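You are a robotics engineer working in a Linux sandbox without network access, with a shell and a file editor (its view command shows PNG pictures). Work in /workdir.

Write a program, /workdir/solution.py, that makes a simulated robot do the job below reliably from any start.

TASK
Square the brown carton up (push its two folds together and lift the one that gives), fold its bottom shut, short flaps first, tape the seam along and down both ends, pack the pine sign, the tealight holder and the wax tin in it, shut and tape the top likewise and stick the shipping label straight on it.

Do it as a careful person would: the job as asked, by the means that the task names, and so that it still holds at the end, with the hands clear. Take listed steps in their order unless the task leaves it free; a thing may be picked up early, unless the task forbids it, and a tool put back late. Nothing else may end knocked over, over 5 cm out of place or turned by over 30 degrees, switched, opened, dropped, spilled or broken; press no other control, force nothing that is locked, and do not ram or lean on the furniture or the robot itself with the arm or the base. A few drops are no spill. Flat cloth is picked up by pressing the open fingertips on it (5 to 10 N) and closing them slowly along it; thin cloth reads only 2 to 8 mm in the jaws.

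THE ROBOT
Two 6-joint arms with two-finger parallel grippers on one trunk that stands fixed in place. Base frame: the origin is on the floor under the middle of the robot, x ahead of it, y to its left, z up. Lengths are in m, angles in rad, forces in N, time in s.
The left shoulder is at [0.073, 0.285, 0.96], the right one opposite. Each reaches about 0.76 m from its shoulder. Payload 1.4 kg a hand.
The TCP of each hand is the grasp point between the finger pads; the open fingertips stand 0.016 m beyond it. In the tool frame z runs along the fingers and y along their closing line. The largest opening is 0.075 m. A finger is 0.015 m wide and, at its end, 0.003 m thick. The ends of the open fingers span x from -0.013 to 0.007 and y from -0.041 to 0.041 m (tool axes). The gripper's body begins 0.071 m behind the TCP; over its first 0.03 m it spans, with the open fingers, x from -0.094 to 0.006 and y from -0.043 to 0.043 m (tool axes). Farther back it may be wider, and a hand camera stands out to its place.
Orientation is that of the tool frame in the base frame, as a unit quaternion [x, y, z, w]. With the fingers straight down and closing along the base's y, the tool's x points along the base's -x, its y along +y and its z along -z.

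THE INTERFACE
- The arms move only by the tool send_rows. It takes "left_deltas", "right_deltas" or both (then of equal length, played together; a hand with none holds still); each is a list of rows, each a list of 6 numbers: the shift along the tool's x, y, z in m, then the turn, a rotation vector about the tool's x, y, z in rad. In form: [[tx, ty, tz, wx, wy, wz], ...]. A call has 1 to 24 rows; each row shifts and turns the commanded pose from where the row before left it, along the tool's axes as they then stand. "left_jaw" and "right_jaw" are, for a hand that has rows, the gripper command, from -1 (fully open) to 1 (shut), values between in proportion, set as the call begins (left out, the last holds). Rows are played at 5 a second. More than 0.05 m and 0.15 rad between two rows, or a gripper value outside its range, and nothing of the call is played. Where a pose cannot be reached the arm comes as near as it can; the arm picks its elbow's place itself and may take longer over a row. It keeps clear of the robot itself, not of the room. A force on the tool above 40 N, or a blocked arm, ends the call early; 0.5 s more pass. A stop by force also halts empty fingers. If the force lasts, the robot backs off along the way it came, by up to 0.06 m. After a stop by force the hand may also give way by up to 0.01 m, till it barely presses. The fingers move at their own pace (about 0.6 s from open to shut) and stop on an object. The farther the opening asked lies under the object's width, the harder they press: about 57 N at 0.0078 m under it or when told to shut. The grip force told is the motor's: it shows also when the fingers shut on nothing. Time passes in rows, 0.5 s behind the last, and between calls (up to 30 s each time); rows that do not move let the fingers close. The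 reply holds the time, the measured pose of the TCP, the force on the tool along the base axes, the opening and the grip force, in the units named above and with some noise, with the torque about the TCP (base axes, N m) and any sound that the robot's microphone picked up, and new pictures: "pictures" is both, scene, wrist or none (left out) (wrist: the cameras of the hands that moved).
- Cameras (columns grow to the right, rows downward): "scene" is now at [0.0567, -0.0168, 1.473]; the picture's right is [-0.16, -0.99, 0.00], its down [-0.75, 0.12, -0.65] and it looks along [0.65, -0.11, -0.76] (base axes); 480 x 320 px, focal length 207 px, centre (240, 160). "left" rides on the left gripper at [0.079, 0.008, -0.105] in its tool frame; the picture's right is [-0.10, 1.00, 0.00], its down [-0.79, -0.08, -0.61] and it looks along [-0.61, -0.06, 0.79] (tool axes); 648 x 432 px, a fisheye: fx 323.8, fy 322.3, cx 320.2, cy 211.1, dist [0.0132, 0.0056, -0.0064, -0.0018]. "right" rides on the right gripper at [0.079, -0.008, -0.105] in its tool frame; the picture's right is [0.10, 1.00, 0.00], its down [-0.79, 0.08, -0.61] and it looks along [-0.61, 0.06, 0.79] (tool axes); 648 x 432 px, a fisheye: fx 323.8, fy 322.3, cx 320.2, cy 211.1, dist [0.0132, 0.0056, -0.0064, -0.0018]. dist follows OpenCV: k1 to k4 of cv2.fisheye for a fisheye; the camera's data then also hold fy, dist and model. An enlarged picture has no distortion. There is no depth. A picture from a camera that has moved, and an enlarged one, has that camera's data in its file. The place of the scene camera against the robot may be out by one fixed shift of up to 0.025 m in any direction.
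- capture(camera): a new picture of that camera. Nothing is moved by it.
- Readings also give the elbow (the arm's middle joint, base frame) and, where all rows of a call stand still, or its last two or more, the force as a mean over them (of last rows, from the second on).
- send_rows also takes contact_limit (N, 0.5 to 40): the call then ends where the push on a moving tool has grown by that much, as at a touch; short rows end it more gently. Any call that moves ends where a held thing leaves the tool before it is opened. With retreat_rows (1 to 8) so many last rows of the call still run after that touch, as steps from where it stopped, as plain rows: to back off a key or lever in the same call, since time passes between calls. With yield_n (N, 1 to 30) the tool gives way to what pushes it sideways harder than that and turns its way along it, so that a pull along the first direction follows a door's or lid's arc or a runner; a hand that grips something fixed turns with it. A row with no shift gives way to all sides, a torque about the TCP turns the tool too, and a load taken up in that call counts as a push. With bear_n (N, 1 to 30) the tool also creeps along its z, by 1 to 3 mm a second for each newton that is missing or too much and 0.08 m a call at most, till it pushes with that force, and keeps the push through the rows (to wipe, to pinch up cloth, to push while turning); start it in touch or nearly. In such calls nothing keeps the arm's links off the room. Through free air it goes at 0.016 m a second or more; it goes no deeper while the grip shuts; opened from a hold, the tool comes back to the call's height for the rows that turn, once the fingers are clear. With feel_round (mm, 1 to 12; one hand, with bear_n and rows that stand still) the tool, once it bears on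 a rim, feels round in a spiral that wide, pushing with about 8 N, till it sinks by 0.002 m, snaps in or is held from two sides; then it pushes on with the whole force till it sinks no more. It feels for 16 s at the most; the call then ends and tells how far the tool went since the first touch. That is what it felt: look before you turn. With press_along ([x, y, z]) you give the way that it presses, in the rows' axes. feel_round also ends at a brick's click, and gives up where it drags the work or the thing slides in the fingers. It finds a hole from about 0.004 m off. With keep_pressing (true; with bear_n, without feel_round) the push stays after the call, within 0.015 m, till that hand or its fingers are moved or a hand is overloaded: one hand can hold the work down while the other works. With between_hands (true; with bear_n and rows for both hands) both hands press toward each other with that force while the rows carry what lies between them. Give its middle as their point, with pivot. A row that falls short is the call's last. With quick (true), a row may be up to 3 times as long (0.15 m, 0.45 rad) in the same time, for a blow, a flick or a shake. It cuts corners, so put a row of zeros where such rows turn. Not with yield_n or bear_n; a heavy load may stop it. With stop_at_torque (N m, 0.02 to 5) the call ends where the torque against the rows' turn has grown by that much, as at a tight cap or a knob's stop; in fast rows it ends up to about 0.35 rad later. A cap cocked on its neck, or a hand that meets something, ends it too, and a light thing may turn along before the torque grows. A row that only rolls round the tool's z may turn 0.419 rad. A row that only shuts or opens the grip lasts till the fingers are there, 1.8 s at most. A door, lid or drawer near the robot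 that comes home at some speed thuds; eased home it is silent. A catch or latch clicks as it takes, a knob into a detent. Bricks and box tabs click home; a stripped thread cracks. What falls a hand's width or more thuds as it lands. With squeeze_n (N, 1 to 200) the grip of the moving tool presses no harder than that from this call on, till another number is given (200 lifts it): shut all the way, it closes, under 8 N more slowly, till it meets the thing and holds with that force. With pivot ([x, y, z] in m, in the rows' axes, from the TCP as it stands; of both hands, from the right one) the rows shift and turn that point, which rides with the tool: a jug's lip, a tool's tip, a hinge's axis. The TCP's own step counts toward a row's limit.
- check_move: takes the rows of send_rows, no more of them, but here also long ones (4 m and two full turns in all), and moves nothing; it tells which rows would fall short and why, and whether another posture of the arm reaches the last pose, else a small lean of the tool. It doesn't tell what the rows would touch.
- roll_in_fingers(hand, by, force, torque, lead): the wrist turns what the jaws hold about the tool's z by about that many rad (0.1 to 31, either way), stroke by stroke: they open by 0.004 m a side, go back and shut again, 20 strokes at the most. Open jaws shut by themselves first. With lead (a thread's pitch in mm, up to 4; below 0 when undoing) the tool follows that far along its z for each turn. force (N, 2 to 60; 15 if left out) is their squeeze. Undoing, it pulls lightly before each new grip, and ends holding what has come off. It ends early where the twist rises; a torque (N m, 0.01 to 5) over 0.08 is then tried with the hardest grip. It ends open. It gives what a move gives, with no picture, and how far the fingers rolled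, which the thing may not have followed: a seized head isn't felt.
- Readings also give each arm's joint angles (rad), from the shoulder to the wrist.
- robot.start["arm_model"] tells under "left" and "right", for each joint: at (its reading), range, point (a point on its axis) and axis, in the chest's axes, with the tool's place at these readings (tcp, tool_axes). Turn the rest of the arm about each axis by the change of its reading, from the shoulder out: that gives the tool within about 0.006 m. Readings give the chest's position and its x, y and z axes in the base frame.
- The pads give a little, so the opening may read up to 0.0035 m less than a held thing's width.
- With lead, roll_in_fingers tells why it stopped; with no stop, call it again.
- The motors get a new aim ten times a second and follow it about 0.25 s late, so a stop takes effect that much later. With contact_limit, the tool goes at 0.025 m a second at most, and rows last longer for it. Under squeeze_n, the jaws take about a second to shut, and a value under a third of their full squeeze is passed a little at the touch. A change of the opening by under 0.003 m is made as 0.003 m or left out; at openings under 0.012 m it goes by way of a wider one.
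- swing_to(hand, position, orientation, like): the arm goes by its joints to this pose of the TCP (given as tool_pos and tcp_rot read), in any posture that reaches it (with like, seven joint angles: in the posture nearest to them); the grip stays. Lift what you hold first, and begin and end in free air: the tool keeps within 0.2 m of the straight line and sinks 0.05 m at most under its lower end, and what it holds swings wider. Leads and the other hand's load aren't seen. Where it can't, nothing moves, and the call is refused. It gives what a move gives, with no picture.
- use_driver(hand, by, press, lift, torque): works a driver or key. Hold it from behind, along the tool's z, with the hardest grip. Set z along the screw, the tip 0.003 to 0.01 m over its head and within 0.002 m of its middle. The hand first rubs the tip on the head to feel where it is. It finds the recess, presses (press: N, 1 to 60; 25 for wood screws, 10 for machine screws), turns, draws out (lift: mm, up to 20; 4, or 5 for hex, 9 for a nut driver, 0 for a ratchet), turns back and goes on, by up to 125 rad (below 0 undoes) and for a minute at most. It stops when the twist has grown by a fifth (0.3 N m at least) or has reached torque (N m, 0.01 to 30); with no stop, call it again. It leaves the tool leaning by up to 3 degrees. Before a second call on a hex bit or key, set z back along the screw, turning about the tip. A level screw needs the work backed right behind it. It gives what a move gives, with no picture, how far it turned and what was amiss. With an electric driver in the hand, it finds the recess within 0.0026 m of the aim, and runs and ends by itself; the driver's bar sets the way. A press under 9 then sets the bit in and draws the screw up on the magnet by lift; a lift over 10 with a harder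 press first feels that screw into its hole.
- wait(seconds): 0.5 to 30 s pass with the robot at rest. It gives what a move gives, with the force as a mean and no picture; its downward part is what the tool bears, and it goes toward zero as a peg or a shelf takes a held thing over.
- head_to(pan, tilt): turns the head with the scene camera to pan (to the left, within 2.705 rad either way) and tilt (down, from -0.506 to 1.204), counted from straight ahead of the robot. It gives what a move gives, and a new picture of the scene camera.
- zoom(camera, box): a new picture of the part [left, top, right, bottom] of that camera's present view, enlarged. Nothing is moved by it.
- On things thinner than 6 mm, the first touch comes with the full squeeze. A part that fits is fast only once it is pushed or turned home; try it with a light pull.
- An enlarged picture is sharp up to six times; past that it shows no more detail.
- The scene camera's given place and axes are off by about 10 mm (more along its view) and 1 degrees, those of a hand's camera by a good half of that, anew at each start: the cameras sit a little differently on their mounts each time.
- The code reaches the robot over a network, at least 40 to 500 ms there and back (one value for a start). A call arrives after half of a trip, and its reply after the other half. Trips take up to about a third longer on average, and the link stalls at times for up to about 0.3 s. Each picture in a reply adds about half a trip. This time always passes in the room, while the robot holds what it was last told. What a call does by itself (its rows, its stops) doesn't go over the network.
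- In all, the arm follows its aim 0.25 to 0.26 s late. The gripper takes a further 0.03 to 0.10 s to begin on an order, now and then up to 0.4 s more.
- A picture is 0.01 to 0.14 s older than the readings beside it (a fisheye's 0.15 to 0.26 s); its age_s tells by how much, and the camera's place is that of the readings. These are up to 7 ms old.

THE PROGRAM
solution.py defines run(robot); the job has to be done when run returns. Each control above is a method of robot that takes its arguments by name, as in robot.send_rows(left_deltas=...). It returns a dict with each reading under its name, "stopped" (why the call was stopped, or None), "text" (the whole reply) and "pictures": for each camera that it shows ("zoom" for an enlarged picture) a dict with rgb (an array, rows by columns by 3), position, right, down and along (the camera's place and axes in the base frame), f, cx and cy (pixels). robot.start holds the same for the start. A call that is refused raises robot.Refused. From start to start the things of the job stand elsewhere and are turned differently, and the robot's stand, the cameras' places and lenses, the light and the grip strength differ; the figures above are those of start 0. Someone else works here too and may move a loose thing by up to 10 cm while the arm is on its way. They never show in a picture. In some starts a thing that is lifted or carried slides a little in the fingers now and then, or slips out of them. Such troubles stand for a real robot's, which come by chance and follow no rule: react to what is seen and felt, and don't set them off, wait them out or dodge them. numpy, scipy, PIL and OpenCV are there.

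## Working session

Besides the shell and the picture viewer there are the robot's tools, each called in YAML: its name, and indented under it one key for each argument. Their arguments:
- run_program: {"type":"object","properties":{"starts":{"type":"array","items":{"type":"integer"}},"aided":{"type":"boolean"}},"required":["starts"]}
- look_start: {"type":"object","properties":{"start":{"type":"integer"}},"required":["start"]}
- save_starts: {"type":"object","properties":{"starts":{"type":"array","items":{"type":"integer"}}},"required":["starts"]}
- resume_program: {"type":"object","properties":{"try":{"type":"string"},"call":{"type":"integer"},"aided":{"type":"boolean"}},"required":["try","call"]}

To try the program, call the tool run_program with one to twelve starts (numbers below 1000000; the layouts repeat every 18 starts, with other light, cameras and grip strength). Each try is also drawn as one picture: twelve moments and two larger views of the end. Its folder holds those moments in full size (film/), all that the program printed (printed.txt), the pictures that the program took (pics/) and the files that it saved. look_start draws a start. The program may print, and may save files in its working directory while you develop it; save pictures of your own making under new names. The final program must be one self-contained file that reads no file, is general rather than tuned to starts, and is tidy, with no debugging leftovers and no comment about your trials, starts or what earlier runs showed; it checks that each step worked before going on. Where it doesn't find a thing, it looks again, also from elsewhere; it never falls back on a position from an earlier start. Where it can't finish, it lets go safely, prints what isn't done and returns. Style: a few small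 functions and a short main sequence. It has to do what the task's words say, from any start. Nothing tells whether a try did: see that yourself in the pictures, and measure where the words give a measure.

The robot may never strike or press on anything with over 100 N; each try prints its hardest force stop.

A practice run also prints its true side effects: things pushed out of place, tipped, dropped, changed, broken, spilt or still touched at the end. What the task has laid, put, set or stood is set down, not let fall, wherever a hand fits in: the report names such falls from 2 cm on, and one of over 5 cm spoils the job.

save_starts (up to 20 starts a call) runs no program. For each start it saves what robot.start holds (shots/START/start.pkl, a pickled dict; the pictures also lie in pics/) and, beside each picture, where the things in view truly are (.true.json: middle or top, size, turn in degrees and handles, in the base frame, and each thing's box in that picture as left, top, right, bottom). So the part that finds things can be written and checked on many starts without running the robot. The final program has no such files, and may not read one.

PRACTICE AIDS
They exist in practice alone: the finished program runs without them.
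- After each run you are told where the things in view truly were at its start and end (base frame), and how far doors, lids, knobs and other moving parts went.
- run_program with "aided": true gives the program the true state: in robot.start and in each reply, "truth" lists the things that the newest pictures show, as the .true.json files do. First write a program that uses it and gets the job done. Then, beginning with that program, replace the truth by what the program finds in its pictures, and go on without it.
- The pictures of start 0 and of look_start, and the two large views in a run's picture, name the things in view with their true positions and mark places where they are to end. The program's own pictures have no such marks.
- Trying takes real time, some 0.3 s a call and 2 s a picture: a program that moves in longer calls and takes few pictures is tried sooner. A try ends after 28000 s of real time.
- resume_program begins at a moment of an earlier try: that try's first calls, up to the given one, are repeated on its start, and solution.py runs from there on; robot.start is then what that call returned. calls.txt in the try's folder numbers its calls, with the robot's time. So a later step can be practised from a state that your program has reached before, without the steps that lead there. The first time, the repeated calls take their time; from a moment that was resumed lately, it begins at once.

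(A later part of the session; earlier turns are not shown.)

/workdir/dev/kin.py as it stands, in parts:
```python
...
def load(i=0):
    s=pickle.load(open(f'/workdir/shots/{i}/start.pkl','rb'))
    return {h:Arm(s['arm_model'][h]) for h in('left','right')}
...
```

View /workdir/pics/a.png

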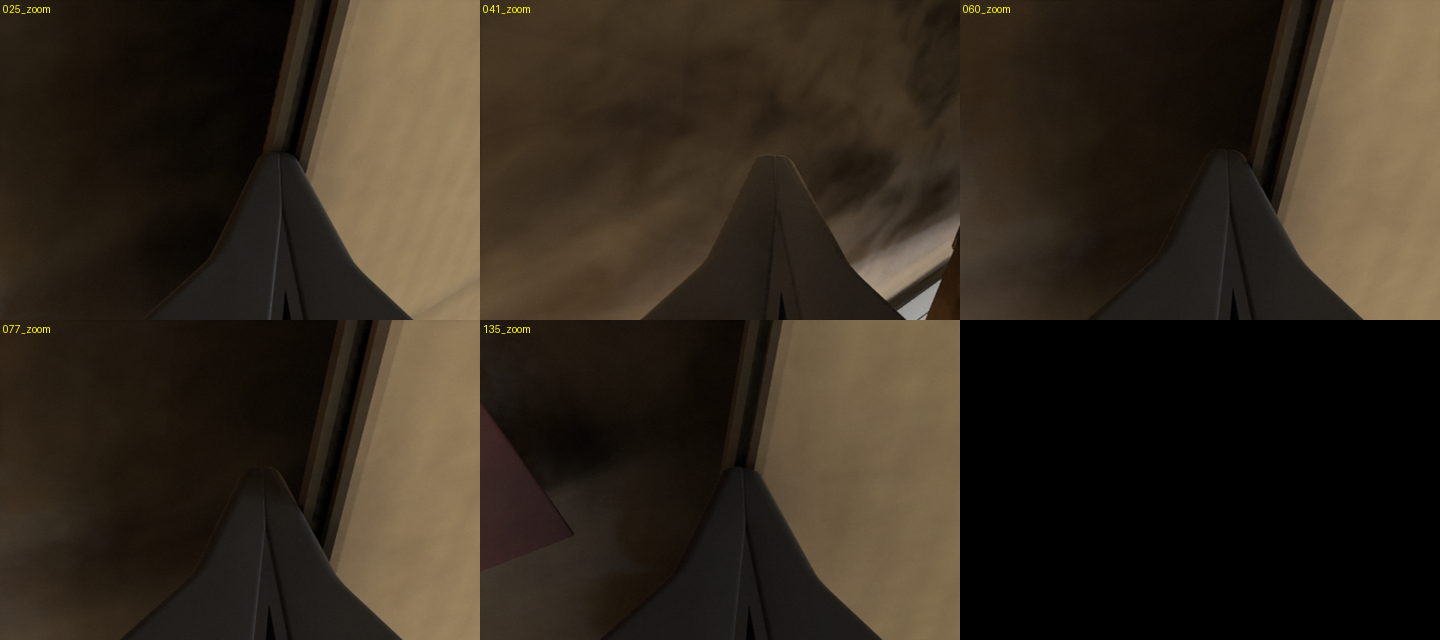

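```bash
cd /workdir; ls; ls dev runs; cat dev/lib0.py dev/lib1.py dev/e3.py
```

```text
dev
pics
runs
shots
solution.py
start0
tab.py
dev:
e1.py
e2.py
e3.py
e4.py
fitj.py
kin.py
last.sh
lib0.py
lib1.py
mont.py

runs:
002_start1
003_start1
004_start1
005_start1
006_start1
007_start1
008_start1
009_start0
010_start0
011_start10
012_start3
import numpy as np
from scipy.spatial.transform import Rotation as Rot
np.set_printoptions(precision=4,suppress=True,linewidth=160)
SIDE={'left':1.0,'right':-1.0}
def unit(v):
    v=np.asarray(v,float); return v/np.linalg.norm(v)
def frame(z,x):
    z=unit(z); x=np.asarray(x,float); x=unit(x-z*(x@z))
    return np.column_stack([x,np.cross(z,x),z])
def rot(axis,deg): return Rot.from_rotvec(unit(axis)*np.radians(deg)).as_matrix()
def joints(hand,p,R):
    """(yaw, shoulder, elbow, pitch, wrist yaw, roll), margin"""
    w=p-0.1662*R[:,2]-0.044*R[:,0]-np.array([0.06,0.3*SIDE[hand],0.96])
    yaw=np.arctan2(w[1],w[0]); Rz=rot([0,0,1],np.degrees(yaw)); Rl=Rz.T@R
    z=Rl[:,2]; side=np.arcsin(np.clip(z[1],-1,1)); pitch=np.arctan2(-z[2],z[0])
    r=np.hypot(w[0],w[1])-0.02-0.074*np.cos(pitch); h=w[2]+0.074*np.sin(pitch)
    a,b=0.264,np.hypot(0.245,0.06); d=np.hypot(r,h)
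    c=(a*a+d*d-b*b)/(2*a*d); up=np.arctan2(h,r)+np.arccos(np.clip(c,-1,1))
    fore=np.arctan2(h-a*np.sin(up),r-a*np.cos(up))-np.arctan2(0.06,0.245)
    q2=np.pi/2-up; q3=-fore-q2+np.pi/2; q4=pitch+fore
    x0=np.array([-np.sin(pitch),0,-np.cos(pitch)]); y0=np.cross(z,x0)
    roll=np.arctan2(Rl[:,0]@y0,Rl[:,0]@x0)
    q=np.array([yaw,q2,q3,q4,side,roll])
    m=min((a+b-d)*10,2.5-abs(yaw),q2+1.536,2.059-q2,q3-0.035,3.054-q3,1.536-abs(q4),1.536-abs(side),2.059-abs(roll))
    return q,m
DOWN=frame([0,0,-1],[-1,0,0])
def tool_pose(hand,q):
    yaw,q2,q3,q4,side,roll=q
    fore=np.pi/2-q2-q3; pitch=q4-fore
    r=0.02+0.264*np.sin(q2)+0.245*np.cos(fore)-0.06*np.sin(fore)+0.074*np.cos(pitch)
    h=0.264*np.cos(q2)+0.245*np.sin(fore)+0.06*np.cos(fore)-0.074*np.sin(pitch)
    z=np.array([np.cos(pitch)*np.cos(side),np.sin(side),-np.sin(pitch)*np.cos(side)])
    x0=np.array([-np.sin(pitch),0,-np.cos(pitch)]); x=x0*np.cos(roll)+np.cross(z,x0)*np.sin(roll)
    Rz=rot([0,0,1],np.degrees(yaw)); R=Rz@frame(z,x)
    return np.array([0.06,0.3*SIDE[hand],0.96])+Rz@[r,0,h]+R@[0.044,0,0.1662],R
DRAG=np.array([0.005,0.016,0.019,0.02,0.018,0.013])
STIFF=np.array([80,80,80,10,10,10.])
def jacobian(h,q,at=(0,0,0)):
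    p,R=tool_pose(h,q); J=np.zeros((3,6))
    for i in range(6):
        p1,R1=tool_pose(h,q+1e-4*np.eye(6)[i]); J[:,i]=(p1+R1@at-p-R@at)/1e-4
    return J
class Rig:
    def __init__(s,robot):
        s.r=robot; s.last=robot.start; s.cmd={h:s.pose(h) for h in SIDE}; s.aim=dict(s.cmd); s.lead={h:np.zeros(6) for h in SIDE}
        s.log=[]; s.push={h:np.zeros(3) for h in SIDE}; s.at={h:np.array([-0.003,0,0.014]) for h in SIDE}
    def pose(s,h):
        return np.array(s.last[h+'_tool_pos']),Rot.from_quat(s.last[h+'_tcp_rot']).as_matrix()
    def swing(s,h,p,R):
        s.last=s.r.swing_to(hand=h,position=[float(v) for v in p],orientation=[float(v) for v in Rot.from_matrix(R).as_quat()])
        s.cmd[h]=s.aim[h]=(np.array(p,float),R); s.lead[h]=np.zeros(6)
    def rows(s,h,way,n):
        out=[]; p,R=s.aim[h]; cp,cR=s.cmd[h]; q=joints(h,p,R)[0]; lead=s.lead[h]; F=s.push[h]
        for (p1,R1,*F1),k in zip(way,n):
            w=Rot.from_matrix(R.T@R1).as_rotvec(); p0,R0,F0=p,R,F; F1=np.array(F1[0],float) if F1 else np.zeros(3)
            for i in range(1,k+1):
                p=p0+(p1-p0)*i/k; R=R0@Rot.from_rotvec(w*i/k).as_matrix()
                qn,m=joints(h,p,R)
                if m<0: print('OUT OF REACH',h,p,qn,m)
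                lead=np.clip(lead+8*(qn-q),-DRAG,DRAG); q=qn
                F=F0+(F1-F0)*i/k
                pn,Rn=tool_pose(h,q+lead+(jacobian(h,q,s.at[h]).T@F/STIFF if F.any() else 0))
                d=cR.T@(pn-cp); t=Rot.from_matrix(cR.T@Rn).as_rotvec()
                f=min(1,0.049/max(np.linalg.norm(d),1e-9),0.148/max(np.linalg.norm(t),1e-9))
                cp,cR=cp+cR@d*f,cR@Rot.from_rotvec(t*f).as_matrix()
                out.append(([*(d*f),*(t*f)],(cp,cR),(p,R),lead,F))
        return out
    def go(s,left=None,right=None,step=0.03,turn=0.1,jaw=None,rest=0,**kw):
        ways={h:(w if isinstance(w,list) else [w]) for h,w in(('left',left),('right',right)) if w is not None}
        n=[]
        for i in range(len(next(iter(ways.values())))):
            k=1
            for h,w in ways.items():
                a=w[i-1] if i else s.aim[h]
                k=max(k,np.linalg.norm(np.array(w[i][0])-a[0])/step,Rot.from_matrix(a[1].T@w[i][1]).magnitude()/turn,np.linalg.norm((np.array(w[i][2]) if len(w[i])>2 else 0)-(s.push[h] if not i else np.array(a[2]) if len(a)>2 else np.zeros(3)))/2.5)
            n.append(int(np.ceil(k-1e-6)))
        rows={h:s.rows(h,[(np.array(p,float),*R) for p,*R in w],n) for h,w in ways.items()}
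        for h in rows: rows[h]+=[([0]*6,*rows[h][-1][1:])]*rest
        N=sum(n)+rest; pics=kw.pop('pictures',None)
        for i in range(0,N,24):
            a={h+'_deltas':[[float(v) for v in r[0]] for r in rows[h][i:i+24]] for h in rows}
            if jaw is not None: a.update({h+'_jaw':(jaw[h] if isinstance(jaw,dict) else jaw) for h in rows if not isinstance(jaw,dict) or h in jaw})
            if pics and i+24>=N: a['pictures']=pics
            s.last=s.r.send_rows(**a,**kw)
            for h in rows: _,s.cmd[h],s.aim[h],s.lead[h],s.push[h]=rows[h][i:i+24][-1]
            s.log.append({h:(s.cmd[h],s.aim[h],s.pose(h),s.last[h+'_force'],s.last[h+'_ft_torque']) for h in SIDE})
            extra=[l for l in s.last['text'].split('\n') if not l.startswith(('time','left_','right_','chest','head','left joints','right joints'))]
            if extra: print('TEXT',extra)
            if s.last['stopped']:
                print('STOP',s.last['stopped'])
                for h in rows: s.cmd[h]=s.aim[h]=s.pose(h); s.lead[h]=np.zeros(6); s.push[h]=np.zeros(3)
                break
        return s.last
    def show(s,h,tag=''):
        p,R=s.pose(h); c,C=s.aim[h]
        print(tag,h[0],'t',s.last['time'],'pos',p.round(3),'err',np.round((p-c)*1000).astype(int),np.round(np.degrees(Rot.from_matrix(R@C.T).as_rotvec()),1),'F',np.round(s.last[h+'_force']).astype(int),'gap',s.last[h+'_finger_gap'])
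def tip(p,R,at=(-0.003,0,0.016)):
    return np.array(p,float)-R@np.array(at),R
def project(pic,P):
    d=np.asarray(P,float)-pic['position']; x,y,z=d@pic['right'],d@pic['down'],d@pic['along']
    if pic.get('model')=='fisheye':
        r=np.hypot(x,y); t=np.arctan2(r,z); k=pic['dist']
        g=t*(1+k[0]*t**2+k[1]*t**4+k[2]*t**6+k[3]*t**8)/np.maximum(r,1e-9)
        return np.stack([pic['cx']+pic['f']*g*x,pic['cy']+pic['fy']*g*y],-1)
    return np.stack([pic['cx']+pic['f']*x/z,pic['cy']+pic.get('fy',pic['f'])*y/z],-1)
def zoom(robot,cam,pic,pt,half):
    u,v=project(pic,pt); H,W=pic['rgb'].shape[:2]
    u=np.clip(u,half*1.5,W-half*1.5); v=np.clip(v,half,H-half)
    return robot.zoom(camera=cam,box=[int(u-half*1.5),int(v-half),int(u+half*1.5),int(v+half)])
def tell(r,tag=''):
    out=[]
    for t in r.get('truth',[]):
        n=t['name']
        if n.startswith('brown carton') and 'now' in t: out.append('%s=%.1f'%(''.join(w[0] for w in n.split()[2:]),t['now']))
        if n=='brown carton inside': out.insert(0,'in%s y%d'%(t['top'],t['yaw']))
    print('   TRUE',tag,' '.join(out))
def run(robot):
    g=Rig(robot)
    pic=robot.head_to(pan=0.0,tilt=1.0)['pictures']['scene']
    def look(tag=''):
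        r=zoom(robot,'scene',pic,[0.40,-0.03,0.82],80)
        th={t['name']:t for t in r['truth']}; tell(r,tag)
        return th['brown carton inside']
    Z=0.741; up=np.array([0,0,1.])
    g.swing('right',*tip([0.38,-0.2,0.88],DOWN))
    g.swing('left',*tip([0.40,0.17,0.88],DOWN))
    tl,tr=25,38
    t=look(); Y=rot([0,0,1],t['yaw']+90); s=Y[:,1]; c=np.array([*t['top'][:2],Z])+Y[:,0]*0.045
    A=c+0.105*s; C=c-0.255*s
    RL=Y@rot([1,0,0],-tl)@DOWN; RR=Y@rot([1,0,0],tr)@DOWN
    L=lambda d,z=0: tip(A+d*s+z*up,RL)
    Q=lambda d,z=0: tip(C-d*s+z*up,RR)
    g.go(left=L(0.012,0.04),right=Q(0.01,0.04),jaw=1,rest=4)
    g.go(left=(*L(0.012),-3*up),right=(*Q(0.01),-3*up),step=0.008,rest=2)
    g.go(left=(*L(0.003),-6*s-4*up),right=(*Q(0.003),7*s-2*up),step=0.005,rest=1)
    out=[]
    for F in (7,10,13,16,19,22,25,28):
        r=g.go(left=(*L(0.003),-0.85*F*s-4*up),right=(*Q(0.003,0.025),F*s+2*up),step=0.005,rest=2)
        out.append((round(abs(g.last['right_force'][1])),round(g.pose('right')[0][2]*1000)))
        if len(out)>1 and out[-1][1]>out[-2][1]+4: break
        if max(np.linalg.norm(g.pose(h)[0]-g.aim[h][0]) for h in SIDE)>0.03: break
    print(out); look()
    def arc(a,rr=0.138,o=0.006):
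        a=np.radians(a); return tip(c-0.105*s+rr*(-np.cos(a)*s+np.sin(a)*up)+o*(-np.sin(a)*s-np.cos(a)*up)+0.003*up,RR)
    for a in (25,45,65,80,90):
        g.go(left=(*L(0.003),-2*s-4*up),right=(*arc(a),3*s),step=0.006,rest=2); g.show('left'); g.show('right'); look(a)
    for a in (75,60,45,30):
        g.go(left=(*L(0.003),-4*up),right=arc(a),step=0.006,rest=2); g.show('right'); look(a)
```

View /workdir/start0/pics/000_scene.png

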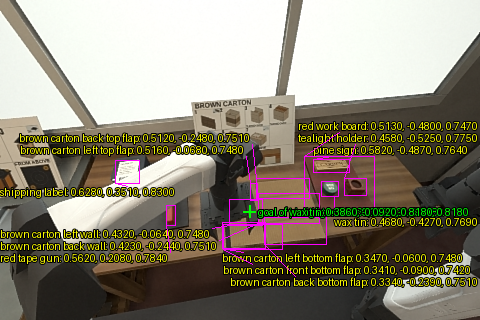

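```bash
cd /workdir; cat runs/010_start0/printed.txt | cut -c1-220 | head -60; echo; cat runs/011_start10/printed.txt | cut -c1-220 | head -40; cat shots/1/pics/000_scene.true.json | python3 -c "
import json,sys
d=json.load(sys.stdin)
for t in (d if isinstance(d,list) else d.get('things',d)): print(t)"; cat dev/e4.py
```

```text
(20, 6, 20, 0) [178.0] [(9, 781), (12, 784), (16, 785), (19, 786), (24, 788), (27, 790)] [2.0] 0.0032 0.0
(20, 0, 35, 0) [2.0] [(7, 781), (11, 783), (15, 787), (20, 794)] [14.6] 0.0 0.0
(30, 0, 30, 0) [2.0] [(7, 780), (10, 784), (15, 785), (19, 787), (22, 787), (26, 789)] [2.0] 0.0 0.0
(40, 0, 10, 0) [2.0] [(8, 780), (11, 782), (16, 784), (19, 785), (24, 787), (26, 788)] [2.0] 0.0 0.0
(20, 6, 20, 19) [2.0] [(1, 793), (1, 800), (2, 809)] [2.0] 0.006 0.019
(10, 0, 30, 11) [2.0] [(1, 795), (3, 803), (2, 814)] [178.0] 0.0 0.0111
(30, 3, 30, 11) [178.0] [(1, 795), (0, 806)] [2.0] 0.0041 0.0111
(40, 0, 30, 0) [2.0] [(1, 792), (3, 802)] [178.0] 0.0 0.0
(20, 10, 20, 0) [178.0] [(0, 788), (1, 797), (4, 806)] [178.0] 0.0102 0.0
TEXT ['right hand out of reach, approached as far as the arm can: row 1 (row 1: joint 4 at its end (1 is at the shoulder); short by 0.011 m and 0.052 rad)']
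TEXT ['right hand out of reach, approached as far as the arm can: row 2 (row 2: joint 4 at its end (1 is at the shoulder); short by 0.01 m and 0.052 rad)']
TEXT ['right hand out of reach, approached as far as the arm can: row 2 (row 2: joint 4 at its end (1 is at the shoulder); short by 0.01 m and 0.052 rad)']
TEXT ['right hand out of reach, approached as far as the arm can: row 2 (row 2: joint 4 at its end (1 is at the shoulder); short by 0.01 m and 0.052 rad)']
TEXT ['right hand out of reach, approached as far as the arm can: row 2 (row 2: joint 4 at its end (1 is at the shoulder); short by 0.01 m and 0.052 rad)']
(50, 0, 20, 0) [178.0] [(8, 790), (8, 790), (8, 792), (8, 795), (8, 798), (7, 802)] [178.0] 0.0 0.0

(5, 45) [0.4078 0.1373] [(2, 782), (6, 782), (8, 783), (10, 784), (14, 787), (16, 789), (21, 798)] [17.8]
(20, 45) [0.4088 0.1401] [(4, 779), (6, 782), (10, 782), (5, 800)] [17.2]
(5, 35) [0.4069 0.1276] [(4, 779), (7, 780), (10, 782), (13, 784), (17, 786), (20, 788), (24, 794)] [17.1]
(20, 35) [0.407  0.1254] [(6, 782), (9, 784), (11, 788), (15, 791), (17, 796)] [20.5]
(20, 55) [0.409 0.12 ] [(0, 796)] [3.4]
(30, 40) [0.408  0.0996] [(1, 784), (2, 789)] [3.4]
(15, 40) [0.4089 0.0724] [(3, 785), (2, 790)] [3.5]
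(20, 25) [0.4139 0.0531] [(5, 779), (8, 782), (11, 784), (14, 785), (15, 787), (19, 790), (21, 793), (23, 797)] [15.3]
{'name': 'pine sign', 'centre': [0.591, -0.479, 0.764], 'size': [0.14, 0.05, 0.019], 'yaw': -143.0, 'tilt': 0, 'foot_top_z': [0.755, 0.774], 'box': [355, 128, 397, 162]}
{'name': 'brown carton inside', 'top': [0.385, 0.045, 0.818], 'size': [0.198, 0.138], 'yaw': -90.0}
{'name': 'tealight holder', 'centre': [0.481, -0.409, 0.775], 'size': [0.052, 0.052, 0.04], 'yaw': -149.0, 'tilt': 0, 'foot_top_z': [0.755, 0.795], 'box': [352, 157, 380, 181]}
{'name': 'wax tin', 'centre': [0.562, -0.354, 0.769], 'size': [0.056, 0.056, 0.028], 'yaw': -145.0, 'tilt': 0, 'foot_top_z': [0.755, 0.783], 'box': [333, 142, 352, 159]}
{'name': 'shipping label', 'centre': [0.505, 0.407, 0.83], 'size': [0.076, 0.114, 0.0], 'yaw': -90.0, 'tilt': 0, 'foot_top_z': [0.829, 0.831], 'box': [98, 145, 130, 170]}
{'name': 'brown carton left bottom flap', 'centre': [0.345, 0.075, 0.748], 'handles': [[0.315, 0.051, 0.749]], 'moves': 'turns', 'axis': [0.0, -1.0, 0.03], 'pivot': [0.383, 0.075, 0.748], 'now': 0.0, 'shut_open': [90.0, 0.0], 'box': [195, 199, 242, 224]}
{'name': 'brown carton front bottom flap', 'centre': [0.341, 0.045, 0.742], 'handles': [[0.311, 0.079, 0.742]], 'moves': 'turns', 'axis': [0.0, 1.0, 0.0], 'pivot': [0.379, 0.045, 0.742], 'now': 0.0, 'shut_open': [90.0, 0.0], 'box': [195, 202, 262, 226]}
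{'name': 'brown carton left wall', 'centre': [0.43, 0.075, 0.748], 'moves': 'turns', 'axis': [-1.0, 0.0, 0.0], 'pivot': [0.43, 0.0, 0.749], 'now': 2.0, 'shut_open': [90.0, 0.0], 'box': [196, 174, 243, 201]}
{'name': 'red tape gun', 'centre': [0.434, 0.267, 0.784], 'size': [0.307, 0.125, 0.058], 'yaw': 0.0, 'tilt': 0, 'foot_top_z': [0.755, 0.813], 'handles': [[0.34, 0.25, 0.784]], 'box': [139, 149, 172, 230]}
{'name': 'brown carton left top flap', 'centre': [0.515, 0.075, 0.748], 'handles': [[0.545, 0.075, 0.748]], 'moves': 'turns', 'axis': [0.0, 1.0, -0.03], 'pivot': [0.477, 0.075, 0.748], 'now': 0.0, 'shut_open': [90.0, 0.0], 'box': [200, 156, 242, 175]}
{'name': 'brown carton back bottom flap', 'centre': [0.341, -0.105, 0.751], 'handles': [[0.311, -0.139, 0.751]], 'moves': 'turns', 'axis': [0.0, -1.0, 0.0], 'pivot': [0.379, -0.105, 0.751], 'now': 0.0, 'shut_open': [90.0, 0.0], 'box': [244, 200, 312, 224]}
{'name': 'brown carton front top flap', 'centre': [0.519, 0.045, 0.742], 'handles': [[0.549, 0.045, 0.742]], 'moves': 'turns', 'axis': [0.0, -1.0, 0.0], 'pivot': [0.481, 0.045, 0.742], 'now': 0.0, 'shut_open': [90.0, 0.0]}
{'name': 'brown carton back wall', 'centre': [0.43, -0.105, 0.751], 'moves': 'turns', 'axis': [-1.0, 0.0, 0.0], 'pivot': [0.43, -0.21, 0.749], 'now': 178.0, 'shut_open': [90.0, 0.0], 'box': [242, 173, 309, 201]}
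{'name': 'brown carton right bottom flap', 'centre': [0.345, -0.135, 0.744], 'handles': [[0.315, -0.111, 0.744]], 'moves': 'turns', 'axis': [0.0, 1.0, -0.03], 'pivot': [0.383, -0.135, 0.744], 'now': -0.0, 'shut_open': [90.0, 0.0]}
{'name': 'black work board', 'centre': [0.44, 0.335, 0.747], 'size': [0.28, 0.33, 0.015], 'yaw': -90.0, 'tilt': 0, 'foot_top_z': [0.74, 0.755], 'box': [81, 144, 186, 236]}
{'name': 'brown carton right wall', 'centre': [0.43, -0.135, 0.744], 'moves': 'turns', 'axis': [-1.0, 0.0, 0.0], 'pivot': [0.43, -0.06, 0.743], 'now': 2.0, 'shut_open': [90.0, 0.0]}
def run(robot):
    g=Rig(robot)
    def view(h,p,R,pts,half=40):
        print(joints(h,np.array(p),R))
        r=g.go(**{h:(p,R)},rest=3,pictures='wrist'); g.show(h)
        for q in pts: zoom(robot,h,r['pictures'][h],q,half)
    R=rot([0,1,0],-35)@DOWN
    g.swing('left',[0.34,0.15,0.9],R)
    g.swing('right',[0.34,-0.21,0.9],R)
    view('left',[0.32,0.15,0.80],R,[[0.305,0.15,0.745],[0.38,0.15,0.745]])
    view('left',[0.32,0.17,0.80],R,[[0.305,0.15,0.745],[0.38,0.15,0.745]])
    view('left',[0.32,-0.02,0.80],R,[[0.305,0.0,0.745],[0.305,-0.06,0.745]])
    g.go(left=([0.34,0.15,0.9],R))
    view('right',[0.32,-0.21,0.80],R,[[0.305,-0.21,0.745],[0.38,-0.21,0.745]])
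    view('right',[0.32,-0.26,0.80],R,[[0.305,-0.21,0.745],[0.38,-0.21,0.745]])
    view('right',[0.38,-0.22,0.79],rot([0,0,1],70)@rot([0,1,0],-10)@DOWN,[[0.38,-0.21,0.745],[0.43,-0.21,0.745]])
```

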